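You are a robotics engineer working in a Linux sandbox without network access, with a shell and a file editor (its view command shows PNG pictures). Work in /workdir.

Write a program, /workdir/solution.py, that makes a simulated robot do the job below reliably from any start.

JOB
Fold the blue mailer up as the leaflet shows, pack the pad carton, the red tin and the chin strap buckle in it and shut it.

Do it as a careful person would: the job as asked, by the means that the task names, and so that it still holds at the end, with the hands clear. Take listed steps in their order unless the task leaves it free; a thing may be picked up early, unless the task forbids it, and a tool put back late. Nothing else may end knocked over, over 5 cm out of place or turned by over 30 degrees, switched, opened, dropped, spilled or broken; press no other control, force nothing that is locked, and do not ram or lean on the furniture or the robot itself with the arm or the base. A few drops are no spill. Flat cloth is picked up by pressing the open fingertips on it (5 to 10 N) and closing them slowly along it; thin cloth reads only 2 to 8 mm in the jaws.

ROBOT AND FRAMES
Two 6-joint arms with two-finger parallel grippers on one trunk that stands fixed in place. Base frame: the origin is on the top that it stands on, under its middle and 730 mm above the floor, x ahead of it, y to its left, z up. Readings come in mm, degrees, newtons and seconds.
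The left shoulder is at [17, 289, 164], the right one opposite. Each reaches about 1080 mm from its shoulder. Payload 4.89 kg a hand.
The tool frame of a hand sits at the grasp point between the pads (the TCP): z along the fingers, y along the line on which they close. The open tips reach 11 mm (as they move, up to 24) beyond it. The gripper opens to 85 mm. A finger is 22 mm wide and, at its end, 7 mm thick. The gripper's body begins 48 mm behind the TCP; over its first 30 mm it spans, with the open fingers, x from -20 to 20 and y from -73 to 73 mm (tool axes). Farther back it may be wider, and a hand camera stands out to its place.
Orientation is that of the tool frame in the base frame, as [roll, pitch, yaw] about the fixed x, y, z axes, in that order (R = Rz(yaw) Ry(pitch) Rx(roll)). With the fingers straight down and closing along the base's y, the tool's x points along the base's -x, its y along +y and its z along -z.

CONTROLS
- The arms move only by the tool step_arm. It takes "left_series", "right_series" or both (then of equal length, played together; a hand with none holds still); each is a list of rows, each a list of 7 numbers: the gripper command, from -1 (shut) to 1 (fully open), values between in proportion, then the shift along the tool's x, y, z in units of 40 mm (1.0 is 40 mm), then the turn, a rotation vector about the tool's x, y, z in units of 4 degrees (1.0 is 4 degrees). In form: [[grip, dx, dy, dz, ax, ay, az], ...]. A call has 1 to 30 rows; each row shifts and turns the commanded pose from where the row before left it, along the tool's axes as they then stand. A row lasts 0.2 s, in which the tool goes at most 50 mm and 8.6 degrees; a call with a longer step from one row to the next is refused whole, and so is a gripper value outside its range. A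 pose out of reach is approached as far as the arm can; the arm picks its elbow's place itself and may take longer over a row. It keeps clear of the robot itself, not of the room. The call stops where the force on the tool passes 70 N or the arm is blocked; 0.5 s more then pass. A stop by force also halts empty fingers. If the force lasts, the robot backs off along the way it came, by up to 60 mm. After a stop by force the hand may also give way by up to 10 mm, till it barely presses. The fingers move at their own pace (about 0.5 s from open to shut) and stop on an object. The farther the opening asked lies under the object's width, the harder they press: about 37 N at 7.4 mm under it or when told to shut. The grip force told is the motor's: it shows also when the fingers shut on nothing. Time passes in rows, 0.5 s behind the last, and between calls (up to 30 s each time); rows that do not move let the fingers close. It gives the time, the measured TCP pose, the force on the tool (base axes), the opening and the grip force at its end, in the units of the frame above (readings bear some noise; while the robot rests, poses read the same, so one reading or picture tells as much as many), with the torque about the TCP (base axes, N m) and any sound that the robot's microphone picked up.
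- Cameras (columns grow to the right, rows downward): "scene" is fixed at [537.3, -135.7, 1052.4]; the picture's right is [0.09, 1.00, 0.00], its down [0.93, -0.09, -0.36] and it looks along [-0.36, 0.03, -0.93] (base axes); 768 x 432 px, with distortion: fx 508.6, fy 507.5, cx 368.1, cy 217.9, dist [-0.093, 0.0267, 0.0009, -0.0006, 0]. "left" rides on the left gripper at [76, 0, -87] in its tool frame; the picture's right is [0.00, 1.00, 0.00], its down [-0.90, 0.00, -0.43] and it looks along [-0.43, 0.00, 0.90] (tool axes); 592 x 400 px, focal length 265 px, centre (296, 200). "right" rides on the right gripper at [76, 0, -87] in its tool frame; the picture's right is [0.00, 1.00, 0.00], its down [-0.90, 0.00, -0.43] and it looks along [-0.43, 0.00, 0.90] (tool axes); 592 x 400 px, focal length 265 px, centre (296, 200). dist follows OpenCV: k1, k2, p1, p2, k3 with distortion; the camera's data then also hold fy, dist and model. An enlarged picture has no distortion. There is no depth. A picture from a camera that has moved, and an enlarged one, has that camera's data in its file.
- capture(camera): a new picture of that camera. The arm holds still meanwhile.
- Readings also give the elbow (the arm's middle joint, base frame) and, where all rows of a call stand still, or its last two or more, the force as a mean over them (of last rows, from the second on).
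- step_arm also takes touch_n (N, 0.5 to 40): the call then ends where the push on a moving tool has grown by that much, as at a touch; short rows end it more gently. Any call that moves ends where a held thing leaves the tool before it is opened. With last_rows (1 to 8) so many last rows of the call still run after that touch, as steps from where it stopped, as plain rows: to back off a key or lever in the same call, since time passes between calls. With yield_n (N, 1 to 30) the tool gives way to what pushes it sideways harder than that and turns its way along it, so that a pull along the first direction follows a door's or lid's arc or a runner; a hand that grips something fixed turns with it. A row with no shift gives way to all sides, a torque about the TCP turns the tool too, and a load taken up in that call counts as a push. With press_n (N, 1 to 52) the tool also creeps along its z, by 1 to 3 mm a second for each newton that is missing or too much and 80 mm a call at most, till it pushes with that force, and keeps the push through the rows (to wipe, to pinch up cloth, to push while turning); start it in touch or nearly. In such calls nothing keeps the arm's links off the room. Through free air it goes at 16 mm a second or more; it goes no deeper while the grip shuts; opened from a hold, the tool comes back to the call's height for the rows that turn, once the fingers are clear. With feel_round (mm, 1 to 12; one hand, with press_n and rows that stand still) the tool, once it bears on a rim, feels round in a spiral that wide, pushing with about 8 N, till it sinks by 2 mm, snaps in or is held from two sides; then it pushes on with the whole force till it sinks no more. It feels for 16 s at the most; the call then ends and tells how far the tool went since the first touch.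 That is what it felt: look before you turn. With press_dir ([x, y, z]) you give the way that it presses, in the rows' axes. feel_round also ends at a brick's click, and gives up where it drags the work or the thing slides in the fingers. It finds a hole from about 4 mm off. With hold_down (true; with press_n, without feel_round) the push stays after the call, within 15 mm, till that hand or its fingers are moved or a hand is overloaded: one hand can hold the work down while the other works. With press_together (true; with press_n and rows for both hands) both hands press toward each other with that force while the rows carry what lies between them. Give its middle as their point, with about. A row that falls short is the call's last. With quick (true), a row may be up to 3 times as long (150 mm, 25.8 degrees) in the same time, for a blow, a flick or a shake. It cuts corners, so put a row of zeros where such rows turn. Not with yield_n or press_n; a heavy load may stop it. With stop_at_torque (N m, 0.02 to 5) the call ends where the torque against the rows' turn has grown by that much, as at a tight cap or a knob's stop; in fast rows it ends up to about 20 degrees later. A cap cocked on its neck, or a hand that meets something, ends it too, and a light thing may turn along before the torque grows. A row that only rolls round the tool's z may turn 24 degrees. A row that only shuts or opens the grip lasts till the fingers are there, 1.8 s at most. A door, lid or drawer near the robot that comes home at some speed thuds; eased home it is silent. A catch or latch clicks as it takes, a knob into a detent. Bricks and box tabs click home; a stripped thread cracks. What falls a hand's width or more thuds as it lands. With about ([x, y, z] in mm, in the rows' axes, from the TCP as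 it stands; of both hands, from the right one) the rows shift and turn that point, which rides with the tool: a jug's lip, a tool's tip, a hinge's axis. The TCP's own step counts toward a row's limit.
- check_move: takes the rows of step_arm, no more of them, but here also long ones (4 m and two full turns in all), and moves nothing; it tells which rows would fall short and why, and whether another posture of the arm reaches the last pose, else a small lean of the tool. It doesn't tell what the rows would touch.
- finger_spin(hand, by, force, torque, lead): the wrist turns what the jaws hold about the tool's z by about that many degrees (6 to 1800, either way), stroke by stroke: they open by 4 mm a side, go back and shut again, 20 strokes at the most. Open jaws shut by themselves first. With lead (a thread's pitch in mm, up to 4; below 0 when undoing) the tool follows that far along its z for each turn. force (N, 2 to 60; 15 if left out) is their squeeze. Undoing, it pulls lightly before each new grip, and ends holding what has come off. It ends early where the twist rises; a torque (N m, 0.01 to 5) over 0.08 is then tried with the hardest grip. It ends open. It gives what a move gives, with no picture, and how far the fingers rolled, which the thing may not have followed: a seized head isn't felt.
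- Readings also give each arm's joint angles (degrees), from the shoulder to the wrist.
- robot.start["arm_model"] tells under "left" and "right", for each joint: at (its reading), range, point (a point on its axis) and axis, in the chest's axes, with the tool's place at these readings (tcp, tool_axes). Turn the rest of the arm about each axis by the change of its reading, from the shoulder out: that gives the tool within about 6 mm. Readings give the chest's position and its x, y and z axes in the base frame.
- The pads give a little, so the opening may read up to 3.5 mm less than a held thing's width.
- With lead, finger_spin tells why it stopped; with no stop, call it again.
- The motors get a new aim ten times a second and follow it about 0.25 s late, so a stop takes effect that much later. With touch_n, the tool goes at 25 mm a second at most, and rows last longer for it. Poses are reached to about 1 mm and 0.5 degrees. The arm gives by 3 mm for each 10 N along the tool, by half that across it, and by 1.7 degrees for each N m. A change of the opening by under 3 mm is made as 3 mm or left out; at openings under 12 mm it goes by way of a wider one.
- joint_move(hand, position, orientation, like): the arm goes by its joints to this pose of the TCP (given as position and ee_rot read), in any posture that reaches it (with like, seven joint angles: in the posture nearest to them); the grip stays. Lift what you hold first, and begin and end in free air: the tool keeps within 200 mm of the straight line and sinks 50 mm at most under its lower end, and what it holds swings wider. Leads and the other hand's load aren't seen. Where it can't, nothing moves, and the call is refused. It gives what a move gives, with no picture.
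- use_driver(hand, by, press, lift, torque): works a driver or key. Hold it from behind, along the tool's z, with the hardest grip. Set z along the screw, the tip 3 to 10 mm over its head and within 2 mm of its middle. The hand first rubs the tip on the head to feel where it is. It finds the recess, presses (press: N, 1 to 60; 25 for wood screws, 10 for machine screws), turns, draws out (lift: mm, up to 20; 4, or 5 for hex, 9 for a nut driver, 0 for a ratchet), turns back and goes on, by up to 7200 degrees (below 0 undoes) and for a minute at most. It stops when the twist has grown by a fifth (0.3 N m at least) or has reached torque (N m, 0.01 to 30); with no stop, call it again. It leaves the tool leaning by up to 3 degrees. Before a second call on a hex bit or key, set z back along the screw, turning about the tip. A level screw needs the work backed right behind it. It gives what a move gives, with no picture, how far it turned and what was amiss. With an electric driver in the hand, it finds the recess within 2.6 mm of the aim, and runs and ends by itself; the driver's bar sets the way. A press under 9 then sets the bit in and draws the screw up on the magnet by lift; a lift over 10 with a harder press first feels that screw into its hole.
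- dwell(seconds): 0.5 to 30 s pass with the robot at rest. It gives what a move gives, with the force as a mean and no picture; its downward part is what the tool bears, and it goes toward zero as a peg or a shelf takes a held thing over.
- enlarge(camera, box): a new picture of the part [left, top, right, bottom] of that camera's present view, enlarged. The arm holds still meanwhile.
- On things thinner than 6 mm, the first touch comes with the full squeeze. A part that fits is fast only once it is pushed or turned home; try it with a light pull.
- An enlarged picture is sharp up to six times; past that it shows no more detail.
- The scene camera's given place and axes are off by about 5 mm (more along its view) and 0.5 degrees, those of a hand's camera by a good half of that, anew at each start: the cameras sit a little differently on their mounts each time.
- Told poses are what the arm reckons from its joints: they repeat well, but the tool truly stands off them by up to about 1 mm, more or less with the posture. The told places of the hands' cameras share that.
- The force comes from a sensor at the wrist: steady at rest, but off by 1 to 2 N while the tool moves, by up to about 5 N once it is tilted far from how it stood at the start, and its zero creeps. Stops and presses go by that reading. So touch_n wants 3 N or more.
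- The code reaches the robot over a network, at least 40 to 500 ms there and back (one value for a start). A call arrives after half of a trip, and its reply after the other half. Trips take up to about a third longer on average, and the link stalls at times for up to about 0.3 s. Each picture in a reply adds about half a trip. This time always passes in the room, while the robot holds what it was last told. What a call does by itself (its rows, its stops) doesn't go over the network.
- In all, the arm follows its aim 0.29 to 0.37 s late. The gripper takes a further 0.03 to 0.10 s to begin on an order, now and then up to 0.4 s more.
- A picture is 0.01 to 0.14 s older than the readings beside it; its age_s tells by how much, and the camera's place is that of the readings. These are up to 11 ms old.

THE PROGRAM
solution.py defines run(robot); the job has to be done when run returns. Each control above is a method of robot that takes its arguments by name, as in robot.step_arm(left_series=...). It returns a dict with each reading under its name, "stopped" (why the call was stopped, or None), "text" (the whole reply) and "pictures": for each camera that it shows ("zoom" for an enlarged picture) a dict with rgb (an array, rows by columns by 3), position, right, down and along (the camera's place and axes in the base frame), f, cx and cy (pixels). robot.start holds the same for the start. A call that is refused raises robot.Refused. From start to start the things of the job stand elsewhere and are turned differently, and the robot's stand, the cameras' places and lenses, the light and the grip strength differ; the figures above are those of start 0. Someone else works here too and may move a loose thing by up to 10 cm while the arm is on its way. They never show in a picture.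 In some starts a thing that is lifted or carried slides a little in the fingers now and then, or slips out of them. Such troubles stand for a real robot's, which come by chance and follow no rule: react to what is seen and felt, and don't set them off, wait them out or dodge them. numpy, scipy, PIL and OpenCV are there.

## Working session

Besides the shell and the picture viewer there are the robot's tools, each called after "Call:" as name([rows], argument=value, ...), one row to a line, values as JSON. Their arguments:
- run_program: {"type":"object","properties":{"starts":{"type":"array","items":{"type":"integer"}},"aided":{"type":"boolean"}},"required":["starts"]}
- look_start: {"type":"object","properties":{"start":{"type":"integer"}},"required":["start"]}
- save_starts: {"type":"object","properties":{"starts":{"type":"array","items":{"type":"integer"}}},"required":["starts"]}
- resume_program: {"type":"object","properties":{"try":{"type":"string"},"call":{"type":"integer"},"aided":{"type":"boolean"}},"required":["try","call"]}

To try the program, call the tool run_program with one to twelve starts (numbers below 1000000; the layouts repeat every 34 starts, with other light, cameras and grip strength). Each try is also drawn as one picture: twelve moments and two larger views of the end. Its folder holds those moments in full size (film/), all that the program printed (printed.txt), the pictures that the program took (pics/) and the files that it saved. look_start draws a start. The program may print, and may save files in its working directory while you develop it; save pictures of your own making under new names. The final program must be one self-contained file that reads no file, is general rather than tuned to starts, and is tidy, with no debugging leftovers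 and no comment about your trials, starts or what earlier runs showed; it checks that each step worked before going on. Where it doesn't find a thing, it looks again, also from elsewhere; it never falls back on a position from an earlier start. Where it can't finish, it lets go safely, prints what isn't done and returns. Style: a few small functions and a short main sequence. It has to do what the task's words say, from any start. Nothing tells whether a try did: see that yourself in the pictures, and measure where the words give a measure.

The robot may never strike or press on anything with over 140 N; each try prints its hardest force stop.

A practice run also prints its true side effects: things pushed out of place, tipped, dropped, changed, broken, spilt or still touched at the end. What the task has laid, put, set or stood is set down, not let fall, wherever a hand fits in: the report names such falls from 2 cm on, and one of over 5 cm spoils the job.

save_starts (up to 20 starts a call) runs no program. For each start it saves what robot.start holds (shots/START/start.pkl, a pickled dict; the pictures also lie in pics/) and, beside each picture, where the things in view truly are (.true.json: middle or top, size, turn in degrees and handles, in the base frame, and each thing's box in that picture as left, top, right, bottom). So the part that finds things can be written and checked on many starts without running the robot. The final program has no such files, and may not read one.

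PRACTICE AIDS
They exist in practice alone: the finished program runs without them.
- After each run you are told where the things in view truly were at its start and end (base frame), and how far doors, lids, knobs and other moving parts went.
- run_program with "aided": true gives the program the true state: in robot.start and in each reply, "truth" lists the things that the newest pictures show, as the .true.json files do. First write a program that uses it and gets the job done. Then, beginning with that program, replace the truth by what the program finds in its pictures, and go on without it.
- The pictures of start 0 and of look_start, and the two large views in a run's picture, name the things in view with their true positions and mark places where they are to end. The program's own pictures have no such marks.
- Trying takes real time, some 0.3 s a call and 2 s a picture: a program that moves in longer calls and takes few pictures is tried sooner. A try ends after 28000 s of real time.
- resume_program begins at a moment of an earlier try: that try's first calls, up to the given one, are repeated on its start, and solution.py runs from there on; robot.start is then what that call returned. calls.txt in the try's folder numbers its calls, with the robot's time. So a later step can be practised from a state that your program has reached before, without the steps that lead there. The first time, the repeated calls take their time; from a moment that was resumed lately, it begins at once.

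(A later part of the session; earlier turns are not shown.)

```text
truly, parts that move: blue mailer right inner wall turns from 90 (shut) to 0 (open) degrees: 0 at the start, 0 to 109.4 on the way, 91.2 at the end; blue mailer right front ear turns from 90 (shut) to 0 (open) degrees: -0 at the start, -25.9 to 144.9 on the way, 89.5 at the end; blue mailer right wall top turns from 90 (shut) to 0 (open) degrees: 0 at the start, 0 to 98.7 on the way, 88.1 at the end; blue mailer right outer wall turns from 90 (shut) to 0 (open) degrees: -0 at the start, -0 to 90.5 on the way, 89.6 at the end; blue mailer right back ear turns from 90 (shut) to 0 (open) degrees: 0 at the start, -32 to 145.7 on the way, 89.5 at the end; blue mailer front wall turns from 90 (shut) to 0 (open) degrees: 0 at the start, 0 to 145.8 on the way, 89.3 at the end; blue mailer back wall turns from 90 (shut) to 0 (open) degrees: -0 at the start, -0 to 149.1 on the way, 90.9 at the end; blue mailer right lid wing turns from 90 (shut) to 0 (open) degrees: 0 at the start, -1.5 to 156.4 on the way, 91.4 at the end
The mailer is folded, packed and shut.

start 470: the program ran to its end; ended at 1147 s after 422 calls; force stops 0; side effects: none; picture: runs/092_start470/film.png
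truly, at the start (base frame, mm): blue mailer middle [302.0, 55.0, 2.0], turned 84.0 degrees; pad carton middle [176.0, -262.0, 9.0], turned 109.0 degrees; blue mailer inside top [298.0, 56.0, 3.0], turned 84.0 degrees; red tin middle [313.0, 329.0, 9.0], turned 176.0 degrees; chin strap buckle middle [124.0, 272.0, 8.0], turned 122.0 degrees; vice screw bar middle [430.0, 528.0, 216.0], turned to -0.0 degrees (shut 0.0, open 200.0); vice jaw middle [430.0, 603.0, 240.0], slid to -0.0 (shut 0.0, open 80.0); blue mailer right inner wall middle [323.0, 248.0, 2.0], turned to 0.0 degrees (shut 90.0, open 0.0); blue mailer right wall top middle [319.0, 214.0, 2.0], turned to 0.0 degrees (shut 90.0, open 0.0); blue mailer left front ear middle [375.0, -69.0, 2.0], turned to -0.0 degrees (shut 90.0, open 0.0); blue mailer right front ear middle [401.0, 160.0, 2.0], turned to -0.0 degrees (shut 90.0, open 0.0); blue mailer front wall middle [389.0, 46.0, 2.0], turned to -0.0 degrees (shut 90.0, open 0.0); blue mailer right outer wall middle [316.0, 180.0, 2.0], turned to -0.0 degrees (shut 90.0, open 0.0); blue mailer left outer wall middle [288.0, -69.0, 2.0], turned to -0.0 degrees (shut 90.0, open 0.0); blue mailer right back ear middle [228.0, 179.0, 2.0], turned to 0.0 degrees (shut 90.0, open 0.0); blue mailer left wall top middle [284.0, -104.0, 2.0], turned to 0.0 degrees (shut 90.0, open 0.0)
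truly, at the end (base frame, mm): blue mailer middle [309.0, -51.0, 2.0], turned -76.0 degrees; pad carton middle [322.0, -101.0, 12.0], turned -161.0 degrees; blue mailer inside top [313.0, -50.0, 3.0], turned -76.0 degrees; red tin middle [316.0, 10.0, 12.0], turned 109.0 degrees; chin strap buckle middle [299.0, -42.0, 11.0], turned 14.0 degrees; vice screw bar middle [430.0, 528.0, 216.0], turned to -0.0 degrees (shut 0.0, open 200.0); blue mailer right wall top middle [330.0, -138.0, 65.0], turned to 86.5 degrees (shut 90.0, open 0.0); vice jaw middle [430.0, 603.0, 240.0], slid to -0.0 (shut 0.0, open 80.0); blue mailer right outer wall middle [331.0, -141.0, 33.0], turned to 89.6 degrees (shut 90.0, open 0.0); blue mailer right lid wing middle [329.0, -129.0, 39.0], turned to 91.2 degrees (shut 90.0, open 0.0); blue mailer right inner wall middle [329.0, -134.0, 34.0], turned to 92.8 degrees (shut 90.0, open 0.0); blue mailer right front ear middle [300.0, -146.0, 32.0], turned to 89.5 degrees (shut 90.0, open 0.0); blue mailer lid middle [309.0, -50.0, 62.0], turned to 91.5 degrees (shut 90.0, open 0.0); blue mailer left wall top middle [287.0, 37.0, 65.0], turned to 88.4 degrees (shut 90.0, open 0.0); blue mailer back wall middle [363.0, -37.0, 33.0], turned to 90.9 degrees (shut 90.0, open 0.0); blue mailer tuck flap middle [257.0, -63.0, 32.0], turned to 88.1 degrees (shut 90.0, open 0.0)
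truly, parts that move: vice screw bar turns from 0 (shut) to 200 (open) degrees: -0 at the start, -0 to -0 on the way, -0 at the end; vice jaw slides from 0 (shut) to 80 (open) mm: -0 at the start, -0 to -0 on the way, -0 at the end; blue mailer right inner wall turns from 90 (shut) to 0 (open) degrees: 0 at the start, 0 to 109.8 on the way, 92.8 at the end; blue mailer right wall top turns from 90 (shut) to 0 (open) degrees: 0 at the start, 0 to 95.1 on the way, 86.5 at the end; blue mailer left front ear turns from 90 (shut) to 0 (open) degrees: -0 at the start, -26.8 to 146 on the way, 89.5 at the end; blue mailer right front ear turns from 90 (shut) to 0 (open) degrees: -0 at the start, -26.8 to 150.5 on the way, 89.5 at the end; blue mailer front wall turns from 90 (shut) to 0 (open) degrees: -0 at the start, -0 to 146.1 on the way, 89.4 at the end; blue mailer right outer wall turns from 90 (shut) to 0 (open) degrees: -0 at the start, -0 to 90.7 on the way, 89.6 at the end
The mailer is folded, packed and shut.

start 473: the program ran to its end; ended at 1227 s after 495 calls; force stops 0; side effects: none; picture: runs/092_start473/film.png
truly, at the start (base frame, mm): blue mailer middle [280.0, -154.0, 2.0], turned 71.0 degrees; pad carton middle [280.0, -492.0, 9.0], turned -48.0 degrees; blue mailer inside top [276.0, -152.0, 3.0], turned 71.0 degrees; red tin middle [316.0, 119.0, 9.0], turned 178.0 degrees; chin strap buckle middle [149.0, 129.0, 8.0], turned -116.0 degrees; blue mailer right front ear middle [399.0, -74.0, 2.0], turned to -0.0 degrees (shut 90.0, open 0.0); blue mailer right wall top middle [333.0, -3.0, 2.0], turned to 0.0 degrees (shut 90.0, open 0.0); blue mailer right outer wall middle [321.0, -36.0, 2.0], turned to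 -0.0 degrees (shut 90.0, open 0.0); blue mailer right inner wall middle [344.0, 30.0, 2.0], turned to 0.0 degrees (shut 90.0, open 0.0); blue mailer front wall middle [362.0, -183.0, 2.0], turned to 0.0 degrees (shut 90.0, open 0.0); blue mailer right back ear middle [236.0, -16.0, 2.0], turned to 0.0 degrees (shut 90.0, open 0.0); blue mailer left front ear middle [323.0, -291.0, 2.0], turned to -0.0 degrees (shut 90.0, open 0.0); blue mailer back wall middle [196.0, -124.0, 2.0], turned to -0.0 degrees (shut 90.0, open 0.0); blue mailer left outer wall middle [238.0, -272.0, 2.0], turned to -0.0 degrees (shut 90.0, open 0.0); blue mailer right lid wing middle [150.0, 4.0, 2.0], turned to 0.0 degrees (shut 90.0, open 0.0)
truly, at the end (base frame, mm): blue mailer middle [309.0, -49.0, 2.0], turned -76.0 degrees; pad carton middle [321.0, -101.0, 12.0], turned 16.0 degrees; blue mailer inside top [313.0, -49.0, 3.0], turned -76.0 degrees; red tin middle [318.0, 10.0, 12.0], turned 180.0 degrees; chin strap buckle middle [300.0, -40.0, 11.0], turned -166.0 degrees; blue mailer right wall top middle [332.0, -137.0, 65.0], turned to 87.1 degrees (shut 90.0, open 0.0); blue mailer right outer wall middle [332.0, -140.0, 33.0], turned to 89.6 degrees (shut 90.0, open 0.0); blue mailer right lid wing middle [331.0, -128.0, 39.0], turned to 90.8 degrees (shut 90.0, open 0.0); blue mailer right inner wall middle [331.0, -133.0, 34.0], turned to 92.2 degrees (shut 90.0, open 0.0); blue mailer right front ear middle [301.0, -145.0, 32.0], turned to 89.5 degrees (shut 90.0, open 0.0); blue mailer lid middle [310.0, -49.0, 62.0], turned to 91.5 degrees (shut 90.0, open 0.0); blue mailer left wall top middle [287.0, 38.0, 65.0], turned to 88.2 degrees (shut 90.0, open 0.0); blue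 mailer back wall middle [364.0, -36.0, 33.0], turned to 90.9 degrees (shut 90.0, open 0.0); blue mailer tuck flap middle [257.0, -63.0, 32.0], turned to 88.1 degrees (shut 90.0, open 0.0); blue mailer left outer wall middle [286.0, 41.0, 33.0], turned to 89.6 degrees (shut 90.0, open 0.0); blue mailer front wall middle [254.0, -63.0, 33.0], turned to 89.4 degrees (shut 90.0, open 0.0)
truly, parts that move: blue mailer right front ear turns from 90 (shut) to 0 (open) degrees: -0 at the start, -26.9 to 144.2 on the way, 89.5 at the end; blue mailer right wall top turns from 90 (shut) to 0 (open) degrees: 0 at the start, 0 to 98.8 on the way, 87.1 at the end; blue mailer right outer wall turns from 90 (shut) to 0 (open) degrees: -0 at the start, -0 to 90.4 on the way, 89.6 at the end; blue mailer right inner wall turns from 90 (shut) to 0 (open) degrees: 0 at the start, 0 to 109.9 on the way, 92.2 at the end; blue mailer front wall turns from 90 (shut) to 0 (open) degrees: 0 at the start, 0 to 146.2 on the way, 89.4 at the end; blue mailer right back ear turns from 90 (shut) to 0 (open) degrees: 0 at the start, -40.7 to 146.6 on the way, 89.5 at the end; blue mailer left front ear turns from 90 (shut) to 0 (open) degrees: -0 at the start, -26.9 to 145.2 on the way, 89.5 at the end; blue mailer back wall turns from 90 (shut) to 0 (open) degrees: -0 at the start, -0 to 151.2 on the way, 90.9 at the end
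Interrupted: stopped in row 3 (left hand): the arm was blocked (forearm on something outside); the commanded pose is now the measured one
Interrupted: stopped in row 3 (left hand): the arm was blocked (forearm on something outside); the commanded pose is now the measured one
The mailer is folded, packed and shut.

start 474: the program ran to its end; ended at 1213 s after 508 calls; force stops 0; side effects: none; picture: runs/092_start474/film.png
truly, at the start (base frame, mm): blue mailer middle [287.0, -54.0, 2.0], turned 97.0 degrees; pad carton middle [216.0, -364.0, 9.0], turned -136.0 degrees; blue mailer inside top [283.0, -55.0, 3.0], turned 97.0 degrees; red tin middle [156.0, 158.0, 9.0], turned -5.0 degrees; chin strap buckle middle [2.0, 209.0, 8.0], turned -143.0 degrees; blue mailer left front ear middle [387.0, -157.0, 2.0], turned to -0.0 degrees (shut 90.0, open 0.0); blue mailer left inner wall middle [311.0, -247.0, 2.0], turned to 0.0 degrees (shut 90.0, open 0.0); blue mailer left wall top middle [307.0, -213.0, 2.0], turned to 0.0 degrees (shut 90.0, open 0.0); blue mailer left outer wall middle [303.0, -178.0, 2.0], turned to -0.0 degrees (shut 90.0, open 0.0); vice screw bar middle [430.0, 478.0, 216.0], turned to -0.0 degrees (shut 0.0, open 200.0); blue mailer right front ear middle [358.0, 71.0, 2.0], turned to -0.0 degrees (shut 90.0, open 0.0); blue mailer front wall middle [374.0, -43.0, 2.0], turned to 0.0 degrees (shut 90.0, open 0.0); blue mailer left back ear middle [215.0, -179.0, 2.0], turned to 0.0 degrees (shut 90.0, open 0.0); vice jaw middle [430.0, 553.0, 240.0], slid to -0.0 (shut 0.0, open 80.0)
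truly, at the end (base frame, mm): blue mailer middle [321.0, -59.0, 2.0], turned -72.0 degrees; pad carton middle [330.0, -121.0, 43.0], turned 177.0 degrees; blue mailer inside top [325.0, -58.0, 3.0], turned -72.0 degrees; red tin middle [43.0, 140.0, 9.0], turned -6.0 degrees; chin strap buckle middle [2.0, 209.0, 8.0], turned -143.0 degrees; blue mailer right lid wing middle [408.0, -142.0, 120.0], turned to 0.9 degrees (shut 90.0, open 0.0); vice jaw middle [430.0, 553.0, 240.0], slid to -0.0 (shut 0.0, open 80.0); blue mailer right wall top middle [349.0, -145.0, 65.0], turned to 88.4 degrees (shut 90.0, open 0.0); blue mailer tuck flap middle [378.0, -41.0, 202.0], turned to -0.0 degrees (shut 90.0, open 0.0); blue mailer right outer wall middle [350.0, -148.0, 33.0], turned to 89.6 degrees (shut 90.0, open 0.0); blue mailer left lid wing middle [344.0, 59.0, 120.0], turned to -0.2 degrees (shut 90.0, open 0.0); blue mailer right inner wall middle [347.0, -142.0, 34.0], turned to 90.9 degrees (shut 90.0, open 0.0); blue mailer lid middle [376.0, -42.0, 119.0], turned to -0.5 degrees (shut 90.0, open 0.0); blue mailer back wall middle [375.0, -42.0, 33.0], turned to 89.4 degrees (shut 90.0, open 0.0); blue mailer front wall middle [267.0, -77.0, 33.0], turned to 89.2 degrees (shut 90.0, open 0.0); blue mailer left wall top middle [293.0, 26.0, 65.0], turned to 89.5 degrees (shut 90.0, open 0.0)
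truly, parts that move: blue mailer left front ear turns from 90 (shut) to 0 (open) degrees: -0 at the start, -23.9 to 144.7 on the way, 89.5 at the end; blue mailer left inner wall turns from 90 (shut) to 0 (open) degrees: 0 at the start, 0 to 109.6 on the way, 89.9 at the end; blue mailer left wall top turns from 90 (shut) to 0 (open) degrees: 0 at the start, -0.8 to 99.5 on the way, 89.5 at the end; blue mailer left outer wall turns from 90 (shut) to 0 (open) degrees: -0 at the start, -0 to 90.4 on the way, 89.6 at the end; vice screw bar turns from 0 (shut) to 200 (open) degrees: -0 at the start, -0 to -0 on the way, -0 at the end; blue mailer right front ear turns from 90 (shut) to 0 (open) degrees: -0 at the start, -23.9 to 144.2 on the way, 89.5 at the end; blue mailer front wall turns from 90 (shut) to 0 (open) degrees: 0 at the start, 0 to 145.1 on the way, 89.2 at the end; blue mailer left back ear turns from 90 (shut) to 0 (open) degrees: 0 at the start, -44.3 to 146.9 on the way, 89.5 at the end
Interrupted: the pad carton is out of reach
Interrupted: the pad carton is out of reach
Interrupted: the pad carton is out of reach
Interrupted: the pad carton is out of reach
Interrupted: the pad carton is out of reach
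Interrupted: the pad carton is out of reach
Interrupted: the pad carton is out of reach
Interrupted: the pad carton is out of reach
Interrupted: the pad carton is out of reach
Stopped: the pad carton is not in the box. Not done: packing the pad carton, packing the red tin, packing the chin strap buckle, folding a wing, folding the tuck, folding a wing, shutting the lid, pressing the lid home

start 475: the program ran to its end; ended at 1252 s after 458 calls; force stops 0; side effects: none; picture: runs/092_start475/film.png
truly, at the start (base frame, mm): blue mailer middle [207.0, -77.0, 2.0], turned 126.0 degrees; pad carton middle [264.0, -371.0, 9.0], turned -43.0 degrees; blue mailer inside top [204.0, -80.0, 3.0], turned 126.0 degrees; red tin middle [204.0, 171.0, 9.0], turned -177.0 degrees; chin strap buckle middle [200.0, 266.0, 8.0], turned 75.0 degrees; blue mailer left inner wall middle [321.0, -234.0, 2.0], turned to 0.0 degrees (shut 90.0, open 0.0); blue mailer left wall top middle [301.0, -207.0, 2.0], turned to 0.0 degrees (shut 90.0, open 0.0); vice screw bar middle [430.0, 428.0, 216.0], turned to -0.0 degrees (shut 0.0, open 200.0); blue mailer left front ear middle [345.0, -120.0, 2.0], turned to -0.0 degrees (shut 90.0, open 0.0); blue mailer left outer wall middle [281.0, -179.0, 2.0], turned to -0.0 degrees (shut 90.0, open 0.0); blue mailer left back ear middle [204.0, -221.0, 2.0], turned to 0.0 degrees (shut 90.0, open 0.0); blue mailer front wall middle [278.0, -26.0, 2.0], turned to 0.0 degrees (shut 90.0, open 0.0); vice jaw middle [430.0, 503.0, 240.0], slid to -0.0 (shut 0.0, open 80.0); blue mailer right front ear middle [210.0, 67.0, 2.0], turned to -0.0 degrees (shut 90.0, open 0.0)
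truly, at the end (base frame, mm): blue mailer middle [308.0, -50.0, 2.0], turned -76.0 degrees; pad carton middle [320.0, -101.0, 12.0], turned 19.0 degrees; blue mailer inside top [312.0, -49.0, 3.0], turned -76.0 degrees; red tin middle [316.0, 9.0, 12.0], turned 70.0 degrees; chin strap buckle middle [296.0, -41.0, 11.0], turned -166.0 degrees; vice screw bar middle [430.0, 428.0, 216.0], turned to -0.0 degrees (shut 0.0, open 200.0); vice jaw middle [430.0, 503.0, 240.0], slid to -0.0 (shut 0.0, open 80.0); blue mailer right wall top middle [330.0, -137.0, 65.0], turned to 86.7 degrees (shut 90.0, open 0.0); blue mailer right outer wall middle [330.0, -140.0, 33.0], turned to 89.6 degrees (shut 90.0, open 0.0); blue mailer right lid wing middle [329.0, -129.0, 39.0], turned to 90.4 degrees (shut 90.0, open 0.0); blue mailer right inner wall middle [329.0, -133.0, 34.0], turned to 92.6 degrees (shut 90.0, open 0.0); blue mailer right front ear middle [299.0, -145.0, 32.0], turned to 89.5 degrees (shut 90.0, open 0.0); blue mailer lid middle [308.0, -49.0, 62.0], turned to 91.5 degrees (shut 90.0, open 0.0); blue mailer left wall top middle [286.0, 38.0, 65.0], turned to 88.9 degrees (shut 90.0, open 0.0); blue mailer back wall middle [362.0, -36.0, 33.0], turned to 90.9 degrees (shut 90.0, open 0.0); blue mailer left outer wall middle [285.0, 41.0, 33.0], turned to 89.6 degrees (shut 90.0, open 0.0)
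truly, parts that move: blue mailer left inner wall turns from 90 (shut) to 0 (open) degrees: 0 at the start, 0 to 106.8 on the way, 90.4 at the end; blue mailer left wall top turns from 90 (shut) to 0 (open) degrees: 0 at the start, -0.7 to 99.5 on the way, 88.9 at the end; vice screw bar turns from 0 (shut) to 200 (open) degrees: -0 at the start, -0 to -0 on the way, -0 at the end; blue mailer left front ear turns from 90 (shut) to 0 (open) degrees: -0 at the start, -24.2 to 145.4 on the way, 89.5 at the end; blue mailer left outer wall turns from 90 (shut) to 0 (open) degrees: -0 at the start, -0 to 90.4 on the way, 89.6 at the end; blue mailer left back ear turns from 90 (shut) to 0 (open) degrees: 0 at the start, -32.7 to 144.8 on the way, 89.5 at the end; blue mailer front wall turns from 90 (shut) to 0 (open) degrees: 0 at the start, 0 to 145.2 on the way, 89.3 at the end; vice jaw slides from 0 (shut) to 80 (open) mm: -0 at the start, -0 to -0 on the way, -0 at the end
The mailer is folded, packed and shut.

start 478: the program ran to its end; ended at 957 s after 408 calls; force stops 0; side effects: none; picture: runs/092_start478/film.png
truly, at the start (base frame, mm): blue mailer middle [228.0, -16.0, 2.0], turned 87.0 degrees; pad carton middle [262.0, -329.0, 9.0], turned -100.0 degrees; blue mailer inside top [224.0, -16.0, 3.0], turned 87.0 degrees; red tin middle [214.0, 319.0, 9.0], turned 8.0 degrees; vice jaw middle [430.0, 552.0, 240.0], slid to -0.0 (shut 0.0, open 80.0); vice screw bar middle [430.0, 478.0, 216.0], turned to -0.0 degrees (shut 0.0, open 200.0); masking tape middle [665.0, 838.0, 183.0], turned -90.0 degrees; blue mailer left front ear middle [309.0, -135.0, 2.0], turned to -0.0 degrees (shut 90.0, open 0.0); blue mailer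 front wall middle [315.0, -20.0, 2.0], turned to 0.0 degrees (shut 90.0, open 0.0); sanding block middle [760.0, 678.0, 185.0], turned -6.0 degrees; blue mailer left wall top middle [221.0, -176.0, 2.0], turned to 0.0 degrees (shut 90.0, open 0.0); blue mailer left inner wall middle [219.0, -210.0, 2.0], turned to 0.0 degrees (shut 90.0, open 0.0); blue mailer left outer wall middle [222.0, -141.0, 2.0], turned to -0.0 degrees (shut 90.0, open 0.0)
truly, at the end (base frame, mm): blue mailer middle [309.0, -51.0, 2.0], turned -76.0 degrees; pad carton middle [322.0, -102.0, 12.0], turned 17.0 degrees; blue mailer inside top [312.0, -50.0, 3.0], turned -76.0 degrees; red tin middle [316.0, 11.0, 12.0], turned -120.0 degrees; chin strap buckle middle [298.0, -41.0, 11.0], turned -165.0 degrees; vice screw bar middle [430.0, 478.0, 216.0], turned to -0.0 degrees (shut 0.0, open 200.0); vice jaw middle [430.0, 552.0, 240.0], slid to -0.0 (shut 0.0, open 80.0); blue mailer right wall top middle [330.0, -139.0, 65.0], turned to 88.7 degrees (shut 90.0, open 0.0); blue mailer right outer wall middle [331.0, -142.0, 33.0], turned to 89.6 degrees (shut 90.0, open 0.0); blue mailer right lid wing middle [329.0, -130.0, 39.0], turned to 91.4 degrees (shut 90.0, open 0.0); blue mailer right inner wall middle [329.0, -135.0, 34.0], turned to 90.7 degrees (shut 90.0, open 0.0); blue mailer right front ear middle [300.0, -146.0, 32.0], turned to 89.5 degrees (shut 90.0, open 0.0); blue mailer lid middle [309.0, -51.0, 62.0], turned to 91.5 degrees (shut 90.0, open 0.0); blue mailer back wall middle [363.0, -37.0, 33.0], turned to 90.9 degrees (shut 90.0, open 0.0); blue mailer left wall top middle [287.0, 36.0, 65.0], turned to 86.4 degrees (shut 90.0, open 0.0); blue mailer tuck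 flap middle [256.0, -64.0, 32.0], turned to 88.1 degrees (shut 90.0, open 0.0)
truly, parts that move: vice jaw slides from 0 (shut) to 80 (open) mm: -0 at the start, -0 to -0 on the way, -0 at the end; vice screw bar turns from 0 (shut) to 200 (open) degrees: -0 at the start, -0 to -0 on the way, -0 at the end; blue mailer left front ear turns from 90 (shut) to 0 (open) degrees: -0 at the start, -25.4 to 144.6 on the way, 89.5 at the end; blue mailer front wall turns from 90 (shut) to 0 (open) degrees: 0 at the start, 0 to 145.6 on the way, 89.4 at the end; blue mailer left wall top turns from 90 (shut) to 0 (open) degrees: 0 at the start, -0.6 to 99.4 on the way, 86.4 at the end; blue mailer left inner wall turns from 90 (shut) to 0 (open) degrees: 0 at the start, 0 to 108 on the way, 92.9 at the end; blue mailer left outer wall turns from 90 (shut) to 0 (open) degrees: -0 at the start, -0.1 to 90.4 on the way, 89.6 at the end; blue mailer right front ear turns from 90 (shut) to 0 (open) degrees: -0 at the start, -25.4 to 146.5 on the way, 89.5 at the end
The mailer is folded, packed and shut.

start 480: the program ran to its end; ended at 961 s after 394 calls; force stops 0; side effects: none; picture: runs/092_start480/film.png
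truly, at the start (base frame, mm): blue mailer middle [232.0, 57.0, 2.0], turned 78.0 degrees; pad carton middle [59.0, -234.0, 9.0], turned -86.0 degrees; blue mailer inside top [228.0, 58.0, 3.0], turned 78.0 degrees; red tin middle [330.0, 318.0, 9.0], turned 106.0 degrees; chin strap buckle middle [129.0, 293.0, 8.0], turned -42.0 degrees; vice jaw middle [430.0, 552.0, 240.0], slid to -0.0 (shut 0.0, open 80.0); vice screw bar middle [430.0, 478.0, 216.0], turned to -0.0 degrees (shut 0.0, open 200.0); sanding block middle [760.0, 678.0, 185.0], turned -6.0 degrees; blue mailer front wall middle [318.0, 39.0, 2.0], turned to 0.0 degrees (shut 90.0, open 0.0); blue mailer right front ear middle [340.0, 152.0, 2.0], turned to -0.0 degrees (shut 90.0, open 0.0); blue mailer left front ear middle [293.0, -73.0, 2.0], turned to -0.0 degrees (shut 90.0, open 0.0); masking tape middle [665.0, 838.0, 183.0], turned -90.0 degrees; blue mailer right outer wall middle [258.0, 179.0, 2.0], turned to -0.0 degrees (shut 90.0, open 0.0); blue mailer left outer wall middle [206.0, -65.0, 2.0], turned to -0.0 degrees (shut 90.0, open 0.0); blue mailer right wall top middle [265.0, 214.0, 2.0], turned to 0.0 degrees (shut 90.0, open 0.0); left finishing bench drawer middle [721.0, 746.0, 48.0], slid to 0.0 (shut 0.0, open 415.0)
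truly, at the end (base frame, mm): blue mailer middle [308.0, -50.0, 2.0], turned -76.0 degrees; pad carton middle [320.0, -101.0, 12.0], turned 19.0 degrees; blue mailer inside top [312.0, -49.0, 3.0], turned -76.0 degrees; red tin middle [319.0, 9.0, 12.0], turned 53.0 degrees; chin strap buckle middle [299.0, -41.0, 11.0], turned 14.0 degrees; vice screw bar middle [430.0, 478.0, 216.0], turned to -0.0 degrees (shut 0.0, open 200.0); vice jaw middle [430.0, 552.0, 240.0], slid to -0.0 (shut 0.0, open 80.0); blue mailer right wall top middle [330.0, -138.0, 65.0], turned to 87.3 degrees (shut 90.0, open 0.0); blue mailer right outer wall middle [330.0, -141.0, 33.0], turned to 89.6 degrees (shut 90.0, open 0.0); blue mailer right lid wing middle [329.0, -129.0, 39.0], turned to 91.3 degrees (shut 90.0, open 0.0); blue mailer right inner wall middle [329.0, -134.0, 34.0], turned to 92.0 degrees (shut 90.0, open 0.0); blue mailer right front ear middle [299.0, -145.0, 32.0], turned to 89.5 degrees (shut 90.0, open 0.0); blue mailer lid middle [309.0, -50.0, 62.0], turned to 91.5 degrees (shut 90.0, open 0.0); blue mailer left wall top middle [286.0, 38.0, 65.0], turned to 88.4 degrees (shut 90.0, open 0.0); blue mailer back wall middle [362.0, -36.0, 33.0], turned to 90.9 degrees (shut 90.0, open 0.0); blue mailer left outer wall middle [286.0, 41.0, 33.0], turned to 89.6 degrees (shut 90.0, open 0.0)
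truly, parts that move: vice jaw slides from 0 (shut) to 80 (open) mm: -0 at the start, -0 to -0 on the way, -0 at the end; vice screw bar turns from 0 (shut) to 200 (open) degrees: -0 at the start, -0 to -0 on the way, -0 at the end; blue mailer front wall turns from 90 (shut) to 0 (open) degrees: 0 at the start, 0 to 146.8 on the way, 89.4 at the end; blue mailer right front ear turns from 90 (shut) to 0 (open) degrees: -0 at the start, -27.9 to 145.4 on the way, 89.5 at the end; blue mailer left front ear turns from 90 (shut) to 0 (open) degrees: -0 at the start, -27.9 to 144.9 on the way, 89.5 at the end; blue mailer right outer wall turns from 90 (shut) to 0 (open) degrees: -0 at the start, -0 to 90.4 on the way, 89.6 at the end; blue mailer left outer wall turns from 90 (shut) to 0 (open) degrees: -0 at the start, -0 to 90.4 on the way, 89.6 at the end; blue mailer right wall top turns from 90 (shut) to 0 (open) degrees: 0 at the start, 0 to 99 on the way, 87.3 at the end
The mailer is folded, packed and shut.

start 484: the program ran to its end; ended at 1153 s after 469 calls; force stops 0; side effects: none; picture: runs/092_start484/film.png
truly, at the start (base frame, mm): blue mailer middle [234.0, -94.0, 2.0], turned 53.0 degrees; pad carton middle [316.0, -286.0, 9.0], turned 25.0 degrees; blue mailer inside top [231.0, -92.0, 3.0], turned 53.0 degrees; red tin middle [160.0, 318.0, 9.0], turned 46.0 degrees; chin strap buckle middle [163.0, 222.0, 8.0], turned -164.0 degrees; vice screw bar middle [430.0, 478.0, 216.0], turned to -0.0 degrees (shut 0.0, open 200.0); blue mailer right inner wall middle [350.0, 62.0, 2.0], turned to 0.0 degrees (shut 90.0, open 0.0); blue mailer right front ear middle [373.0, -54.0, 2.0], turned to -0.0 degrees (shut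 90.0, open 0.0); blue mailer right wall top middle [330.0, 34.0, 2.0], turned to 0.0 degrees (shut 90.0, open 0.0); blue mailer front wall middle [305.0, -146.0, 2.0], turned to 0.0 degrees (shut 90.0, open 0.0); blue mailer right outer wall middle [309.0, 6.0, 2.0], turned to -0.0 degrees (shut 90.0, open 0.0)
truly, at the end (base frame, mm): blue mailer middle [308.0, -50.0, 2.0], turned -76.0 degrees; pad carton middle [320.0, -101.0, 12.0], turned -161.0 degrees; blue mailer inside top [312.0, -49.0, 3.0], turned -76.0 degrees; red tin middle [314.0, 9.0, 12.0], turned -152.0 degrees; chin strap buckle middle [299.0, -41.0, 11.0], turned -165.0 degrees; blue mailer right wall top middle [330.0, -138.0, 65.0], turned to 87.0 degrees (shut 90.0, open 0.0); blue mailer right outer wall middle [330.0, -141.0, 33.0], turned to 89.6 degrees (shut 90.0, open 0.0); blue mailer right lid wing middle [329.0, -129.0, 39.0], turned to 91.3 degrees (shut 90.0, open 0.0); blue mailer right inner wall middle [329.0, -134.0, 34.0], turned to 92.3 degrees (shut 90.0, open 0.0); blue mailer right front ear middle [299.0, -145.0, 32.0], turned to 89.5 degrees (shut 90.0, open 0.0); blue mailer lid middle [308.0, -50.0, 62.0], turned to 91.5 degrees (shut 90.0, open 0.0); blue mailer left wall top middle [286.0, 37.0, 65.0], turned to 87.6 degrees (shut 90.0, open 0.0); blue mailer back wall middle [362.0, -37.0, 33.0], turned to 90.9 degrees (shut 90.0, open 0.0); blue mailer tuck flap middle [256.0, -63.0, 32.0], turned to 88.1 degrees (shut 90.0, open 0.0); blue mailer left outer wall middle [285.0, 40.0, 33.0], turned to 89.6 degrees (shut 90.0, open 0.0); blue mailer front wall middle [253.0, -64.0, 33.0], turned to 89.4 degrees (shut 90.0, open 0.0)
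truly, parts that move: vice screw bar turns from 0 (shut) to 200 (open) degrees: -0 at the start, -0 to -0 on the way, -0 at the end; blue mailer right inner wall turns from 90 (shut) to 0 (open) degrees: 0 at the start, 0 to 109.3 on the way, 92.3 at the end; blue mailer right front ear turns from 90 (shut) to 0 (open) degrees: -0 at the start, -27.2 to 145.4 on the way, 89.5 at the end; blue mailer right wall top turns from 90 (shut) to 0 (open) degrees: 0 at the start, 0 to 98.8 on the way, 87 at the end; blue mailer front wall turns from 90 (shut) to 0 (open) degrees: 0 at the start, 0 to 146.2 on the way, 89.4 at the end; blue mailer right outer wall turns from 90 (shut) to 0 (open) degrees: -0 at the start, -0 to 90.4 on the way, 89.6 at the end; blue mailer left front ear turns from 90 (shut) to 0 (open) degrees: -0 at the start, -27.2 to 144.6 on the way, 89.5 at the end; blue mailer right back ear turns from 90 (shut) to 0 (open) degrees: 0 at the start, -41.7 to 147.3 on the way, 89.5 at the end
The mailer is folded, packed and shut.

start 485: the program ran to its end; ended at 1031 s after 413 calls; force stops 0; side effects: none; picture: runs/092_start485/film.png
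truly, at the start (base frame, mm): blue mailer middle [260.0, -99.0, 2.0], turned 120.0 degrees; pad carton middle [329.0, -392.0, 9.0], turned 114.0 degrees; blue mailer inside top [256.0, -101.0, 3.0], turned 120.0 degrees; red tin middle [286.0, 184.0, 9.0], turned 63.0 degrees; chin strap buckle middle [66.0, 164.0, 8.0], turned -171.0 degrees; blue mailer left inner wall middle [356.0, -268.0, 2.0], turned to 0.0 degrees (shut 90.0, open 0.0); blue mailer left wall top middle [339.0, -238.0, 2.0], turned to 0.0 degrees (shut 90.0, open 0.0); blue mailer front wall middle [336.0, -56.0, 2.0], turned to 0.0 degrees (shut 90.0, open 0.0); blue mailer right front ear middle [278.0, 44.0, 2.0], turned to -0.0 degrees (shut 90.0, open 0.0); blue mailer left front ear middle [392.0, -156.0, 2.0], turned to -0.0 degrees (shut 90.0, open 0.0); blue mailer left outer wall middle [322.0, -208.0, 2.0], turned to -0.0 degrees (shut 90.0, open 0.0); blue mailer left back ear middle [242.0, -242.0, 2.0], turned to 0.0 degrees (shut 90.0, open 0.0)
truly, at the end (base frame, mm): blue mailer middle [311.0, -53.0, 2.0], turned -76.0 degrees; pad carton middle [323.0, -103.0, 12.0], turned 19.0 degrees; blue mailer inside top [315.0, -52.0, 3.0], turned -76.0 degrees; red tin middle [317.0, 9.0, 12.0], turned -88.0 degrees; chin strap buckle middle [302.0, -41.0, 11.0], turned 16.0 degrees; blue mailer right wall top middle [333.0, -140.0, 65.0], turned to 89.3 degrees (shut 90.0, open 0.0); blue mailer right outer wall middle [333.0, -144.0, 33.0], turned to 89.6 degrees (shut 90.0, open 0.0); blue mailer right lid wing middle [332.0, -132.0, 39.0], turned to 91.5 degrees (shut 90.0, open 0.0); blue mailer right inner wall middle [332.0, -137.0, 34.0], turned to 90.1 degrees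 (shut 90.0, open 0.0); blue mailer right front ear middle [302.0, -148.0, 32.0], turned to 89.5 degrees (shut 90.0, open 0.0); blue mailer lid middle [312.0, -53.0, 62.0], turned to 91.5 degrees (shut 90.0, open 0.0); blue mailer back wall middle [365.0, -39.0, 33.0], turned to 90.9 degrees (shut 90.0, open 0.0); blue mailer left wall top middle [290.0, 35.0, 65.0], turned to 89.6 degrees (shut 90.0, open 0.0); blue mailer tuck flap middle [259.0, -66.0, 32.0], turned to 88.1 degrees (shut 90.0, open 0.0); blue mailer front wall middle [256.0, -66.0, 33.0], turned to 89.4 degrees (shut 90.0, open 0.0); blue mailer left outer wall middle [289.0, 38.0, 33.0], turned to 89.6 degrees (shut 90.0, open 0.0)
truly, parts that move: blue mailer left inner wall turns from 90 (shut) to 0 (open) degrees: 0 at the start, 0 to 107.6 on the way, 89.7 at the end; blue mailer left wall top turns from 90 (shut) to 0 (open) degrees: 0 at the start, -0.7 to 99.5 on the way, 89.6 at the end; blue mailer front wall turns from 90 (shut) to 0 (open) degrees: 0 at the start, 0 to 145.2 on the way, 89.4 at the end; blue mailer right front ear turns from 90 (shut) to 0 (open) degrees: -0 at the start, -24.1 to 147.5 on the way, 89.5 at the end; blue mailer left front ear turns from 90 (shut) to 0 (open) degrees: -0 at the start, -24.1 to 144 on the way, 89.5 at the end; blue mailer left outer wall turns from 90 (shut) to 0 (open) degrees: -0 at the start, -0 to 90.4 on the way, 89.6 at the end; blue mailer left back ear turns from 90 (shut) to 0 (open) degrees: 0 at the start, -31.4 to 144.5 on the way, 89.5 at the end; blue mailer right inner wall turns from 90 (shut) to 0 (open) degrees: 0 at the start, 0 to 110.3 on the way, 90.1 at the end
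The mailer is folded, packed and shut.

start 486: the program ran to its end; ended at 1133 s after 441 calls; force stops 0; side effects: none; picture: runs/092_start486/film.png
truly, at the start (base frame, mm): blue mailer middle [255.0, -20.0, 2.0], turned 103.0 degrees; pad carton middle [239.0, -368.0, 9.0], turned 171.0 degrees; blue mailer inside top [251.0, -21.0, 3.0], turned 103.0 degrees; red tin middle [-3.0, 134.0, 9.0], turned 167.0 degrees; chin strap buckle middle [186.0, 249.0, 8.0], turned -175.0 degrees; vice screw bar middle [430.0, 428.0, 216.0], turned to -0.0 degrees (shut 0.0, open 200.0); vice jaw middle [430.0, 502.0, 240.0], slid to -0.0 (shut 0.0, open 80.0); blue mailer right front ear middle [314.0, 112.0, 2.0], turned to -0.0 degrees (shut 90.0, open 0.0); blue mailer front wall middle [341.0, 0.0, 2.0], turned to 0.0 degrees (shut 90.0, open 0.0); blue mailer left front ear middle [366.0, -113.0, 2.0], turned to -0.0 degrees (shut 90.0, open 0.0); blue mailer left inner wall middle [299.0, -209.0, 2.0], turned to 0.0 degrees (shut 90.0, open 0.0); blue mailer right wall top middle [220.0, 136.0, 2.0], turned to 0.0 degrees (shut 90.0, open 0.0); blue mailer right outer wall middle [227.0, 102.0, 2.0], turned to -0.0 degrees (shut 90.0, open 0.0); blue mailer right inner wall middle [212.0, 169.0, 2.0], turned to 0.0 degrees (shut 90.0, open 0.0); blue mailer left wall top middle [291.0, -176.0, 2.0], turned to 0.0 degrees (shut 90.0, open 0.0)
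truly, at the end (base frame, mm): blue mailer middle [313.0, -52.0, 2.0], turned -76.0 degrees; pad carton middle [324.0, -104.0, 12.0], turned 17.0 degrees; blue mailer inside top [316.0, -51.0, 3.0], turned -76.0 degrees; red tin middle [322.0, 8.0, 12.0], turned 31.0 degrees; chin strap buckle middle [303.0, -43.0, 11.0], turned 14.0 degrees; vice screw bar middle [430.0, 428.0, 216.0], turned to -0.0 degrees (shut 0.0, open 200.0); vice jaw middle [430.0, 502.0, 240.0], slid to -0.0 (shut 0.0, open 80.0); blue mailer right wall top middle [334.0, -139.0, 65.0], turned to 86.5 degrees (shut 90.0, open 0.0); blue mailer right outer wall middle [335.0, -142.0, 33.0], turned to 89.6 degrees (shut 90.0, open 0.0); blue mailer right lid wing middle [333.0, -130.0, 39.0], turned to 91.2 degrees (shut 90.0, open 0.0); blue mailer right inner wall middle [333.0, -135.0, 34.0], turned to 92.8 degrees (shut 90.0, open 0.0); blue mailer right front ear middle [303.0, -147.0, 32.0], turned to 89.5 degrees (shut 90.0, open 0.0); blue mailer lid middle [313.0, -51.0, 62.0], turned to 91.5 degrees (shut 90.0, open 0.0); blue mailer back wall middle [367.0, -38.0, 33.0], turned to 90.9 degrees (shut 90.0, open 0.0); blue mailer left wall top middle [291.0, 36.0, 65.0], turned to 88.8 degrees (shut 90.0, open 0.0); blue mailer tuck flap middle [260.0, -65.0, 32.0], turned to 88.1 degrees (shut 90.0, open 0.0)
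truly, parts that move: vice screw bar turns from 0 (shut) to 200 (open) degrees: -0 at the start, -0 to -0 on the way, -0 at the end; vice jaw slides from 0 (shut) to 80 (open) mm: -0 at the start, -0 to -0 on the way, -0 at the end; blue mailer right front ear turns from 90 (shut) to 0 (open) degrees: -0 at the start, -24.6 to 144.8 on the way, 89.5 at the end; blue mailer front wall turns from 90 (shut) to 0 (open) degrees: 0 at the start, 0 to 145.4 on the way, 89.4 at the end; blue mailer left front ear turns from 90 (shut) to 0 (open) degrees: -0 at the start, -24.6 to 144.1 on the way, 89.5 at the end; blue mailer left inner wall turns from 90 (shut) to 0 (open) degrees: 0 at the start, 0 to 108.8 on the way, 90.5 at the end; blue mailer right wall top turns from 90 (shut) to 0 (open) degrees: 0 at the start, 0 to 98.6 on the way, 86.5 at the end; blue mailer right outer wall turns from 90 (shut) to 0 (open) degrees: -0 at the start, -0 to 90.4 on the way, 89.6 at the end
The mailer is folded, packed and shut.
```

```bash
cd /workdir && ls runs/092_start474/pics | grep png | tr '\n' ' '; echo; grep -n "capture" runs/092_start474/calls.txt | tail -75 | awk '{printf "%s@%s ", $1,$2}'; cat dev/caps.py
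```

```text
000_left.png 000_right.png 000_scene.png 004_left.png 006_left.png 009_left.png 011_left.png 014_right.png 016_right.png 019_right.png 021_right.png 030_left.png 041_left.png 051_right.png 087_right.png 099_right.png 128_right.png 135_right.png 160_right.png 165_left.png 190_left.png 202_right.png 210_right.png 236_right.png 248_left.png 274_left.png 281_right.png 290_right.png 297_right.png 306_right.png 308_right.png 311_left.png 313_left.png 316_left.png 318_left.png 320_right.png 322_right.png 324_right.png 326_right.png 337_right.png 341_right.png 345_right.png 348_left.png 350_left.png 353_left.png 355_left.png 357_right.png 359_right.png 361_right.png 363_right.png 367_right.png 371_left.png 373_left.png 375_left.png 377_left.png 379_right.png 381_right.png 383_right.png 385_right.png 390_right.png 393_left.png 395_left.png 397_left.png 399_left.png 401_right.png 403_right.png 405_right.png 407_right.png 412_right.png 415_left.png 417_left.png 419_left.png 421_left.png 423_right.png 425_right.png 427_right.png 429_right.png 434_right.png 437_left.png 439_left.png 441_left.png 443_left.png 445_right.png 447_right.png 449_right.png 451_right.png 456_right.png 459_left.png 461_left.png 463_left.png 465_left.png 467_right.png 469_right.png 471_right.png 473_right.png 477_right.png 481_left.png 483_left.png 485_left.png 487_left.png 489_right.png 491_right.png 493_right.png 495_right.png 499_right.png 502_left.png 505_left.png 507_left.png 509_left.png 511_right.png 513_right.png 515_right.png 517_right.png 521_right.png 524_left.png 526_left.png 528_left.png 530_left.png 533_right.png 535_right.png 537_right.png 539_right.png 543_right.png 546_left.png 548_left.png 550_left.png 552_left.png 554_right.png 556_right.png 558_right.png 560_right.png 
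334:334@806.8 336:336@810.5 338:338@814.0 342:342@829.8 345:345@836.5 347:347@840.4 349:349@844.2 351:351@847.7 353:353@851.6 355:355@855.5 357:357@859.1 359:359@862.6 363:363@877.6 366:366@884.5 368:368@888.4 370:370@892.1 372:372@895.6 374:374@899.5 376:376@903.4 378:378@907.0 380:380@910.5 384:384@926.4 387:387@933.1 389:389@937.0 391:391@940.7 393:393@944.2 395:395@948.0 397:397@951.9 399:399@955.6 401:401@959.1 405:405@975.1 408:408@981.9 410:410@985.8 412:412@989.4 414:414@992.9 416:416@996.8 418:418@1000.6 420:420@1004.4 422:422@1007.9 426:426@1023.3 429:429@1030.1 431:431@1034.0 433:433@1037.7 435:435@1041.1 437:437@1045.0 439:439@1048.9 441:441@1052.5 443:443@1056.0 447:447@1071.6 450:450@1078.5 452:452@1082.3 454:454@1086.0 456:456@1089.4 458:458@1093.3 460:460@1097.2 462:462@1100.9 464:464@1104.4 468:468@1119.6 471:471@1126.4 473:473@1130.2 475:475@1133.9 477:477@1137.4 479:479@1141.3 481:481@1145.1 483:483@1148.8 485:485@1152.3 489:489@1168.2 492:492@1175.1 494:494@1178.9 496:496@1182.7 498:498@1186.1 500:500@1190.0 502:502@1193.9 504:504@1197.5 506:506@1201.0 import json,glob,os,sys
r=sys.argv[1]; lo,hi=map(int,sys.argv[2:4])
calls=[l.split() for l in open(r+'/calls.txt') if l[0].isdigit()]
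caps=[(int(c[0]),c[1]) for c in calls if c[3]=='capture']
fs=sorted(glob.glob(r+'/pics/*.json'))[3:]
print('; '.join(f"{n} {float(t):.0f}s {os.path.basename(f)[:5]} {[round(v) for v in json.load(open(f))['position']]}" for (n,t),f in zip(caps,fs) if lo<=n<=hi))
```

View /workdir/runs/092_start474/film.png

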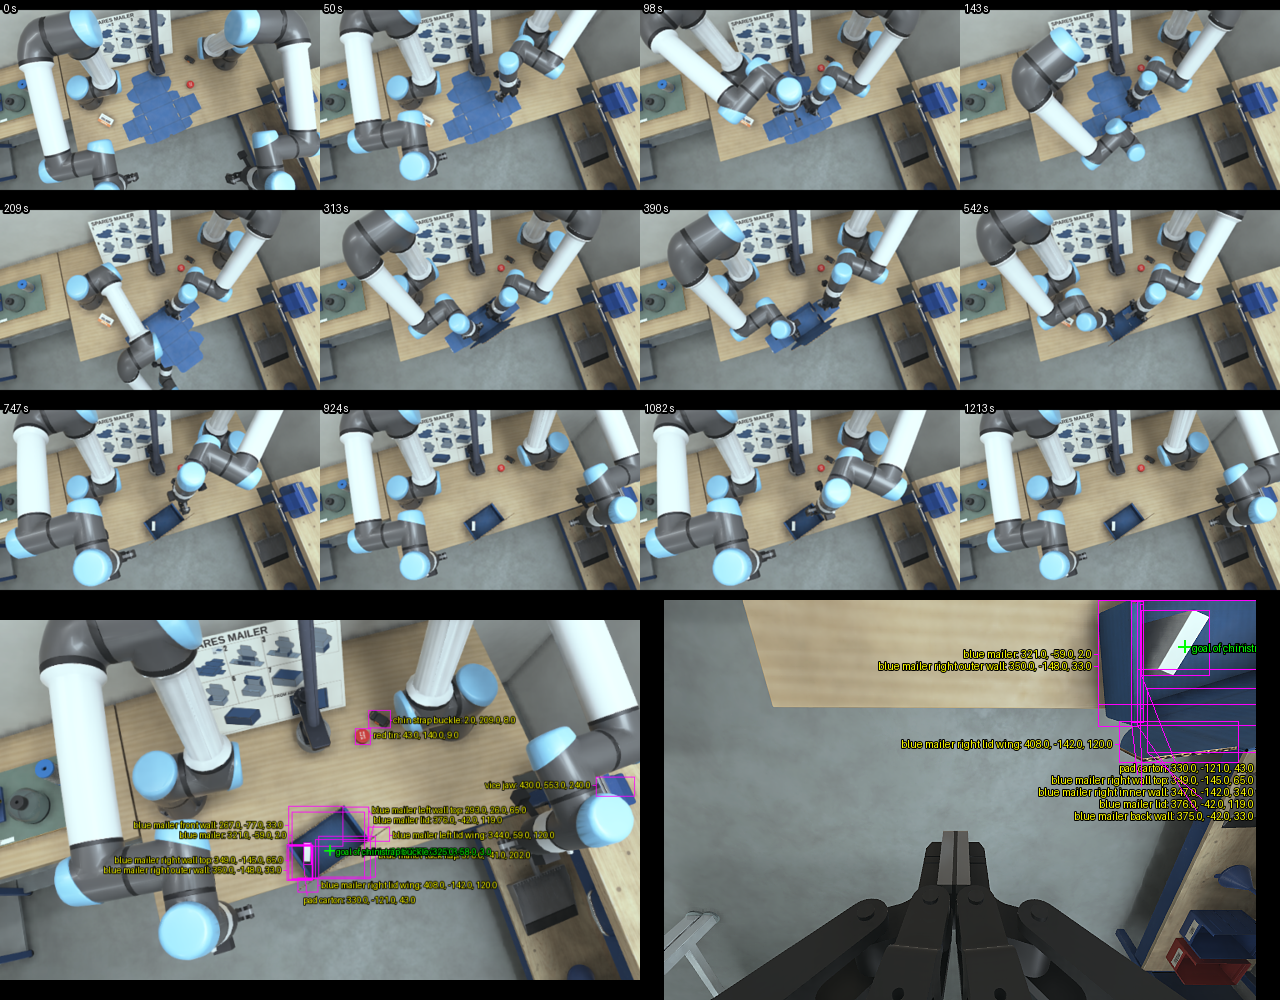

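```bash
cd /workdir && python3 dev/caps.py runs/092_start474 255 345; sed -n '262,335p' runs/092_start474/calls.txt | awk '{printf "%s@%s%s ", $1,$2,($4=="capture"?"C":"")}'; python3 - <<'EOF'
from PIL import Image,ImageDraw
n=['281_right','290_right','297_right','306_right','308_right','320_right','322_right','337_right','341_right']
W=Image.new('RGB',(592*3,400*3))
for i,k in enumerate(n):
    im=Image.open(f'/workdir/runs/092_start474/pics/{k}.png').convert('RGB'); ImageDraw.Draw(im).text((4,4),k,fill='yellow'); W.paste(im,(i%3*592,i//3*400))
W.save('/workdir/tmp/m474.png')
EOF
```

```text
263 656s 306_r [291, -137, 348]; 265 658s 308_r [275, -142, 348]; 268 664s 311_l [303, 36, 382]; 270 668s 313_l [247, 5, 382]; 272 672s 316_l [273, 81, 381]; 274 676s 318_l [515, 193, 404]; 276 679s 320_r [302, -116, 382]; 278 683s 322_r [244, -85, 382]; 280 687s 324_r [271, -161, 382]; 282 691s 326_r [512, -272, 405]; 292 715s 337_r [288, -135, 347]; 296 724s 341_r [386, -310, 151]; 300 733s 345_r [289, -133, 348]; 303 740s 348_l [304, 37, 382]; 305 743s 350_l [247, 5, 382]; 307 747s 353_l [273, 82, 381]; 309 751s 355_l [515, 193, 404]; 311 754s 357_r [302, -116, 381]; 313 758s 359_r [245, -85, 382]; 315 762s 361_r [272, -161, 382]; 317 765s 363_r [514, -273, 404]; 321 781s 367_r [289, -132, 347]; 324 788s 371_l [304, 36, 381]; 326 792s 373_l [247, 5, 382]; 328 796s 375_l [273, 82, 381]; 330 799s 377_l [514, 193, 403]; 332 803s 379_r [302, -116, 382]; 334 807s 381_r [245, -85, 382]; 336 810s 383_r [271, -160, 382]; 338 814s 385_r [513, -272, 404]; 342 830s 390_r [289, -133, 348]; 345 836s 393_l [303, 36, 381]
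262@655.5 263@655.7C 264@657.4 265@657.6C 266@660.6 267@664.3 268@664.4C 269@668.1 270@668.3C 271@671.8 272@672.0C 273@675.3 274@675.5C 275@679.2 276@679.3C 277@683.2 278@683.4C 279@686.9 280@687.1C 281@690.4 282@690.6C 283@697.9 284@701.9 285@703.4 286@704.8 287@706.2 288@707.5 289@709.9 290@711.5 291@715.0 292@715.1C 293@718.3 294@719.8 295@724.4 296@724.5C 297@729.2 298@730.6 299@732.4 300@732.6C 301@735.7 302@739.4 303@739.5C 304@743.2 305@743.4C 306@746.9 307@747.1C 308@750.4 309@750.6C 310@754.3 311@754.4C 312@758.1 313@758.3C 314@761.8 315@761.9C 316@765.2 317@765.4C 318@773.5 319@778.9 320@781.1 321@781.3C 322@784.2 323@787.8 324@788.0C 325@791.7 326@791.9C 327@795.4 328@795.6C 329@798.9 330@799.0C 331@802.8 332@802.9C 333@806.6 334@806.8C 335@810.3 
```

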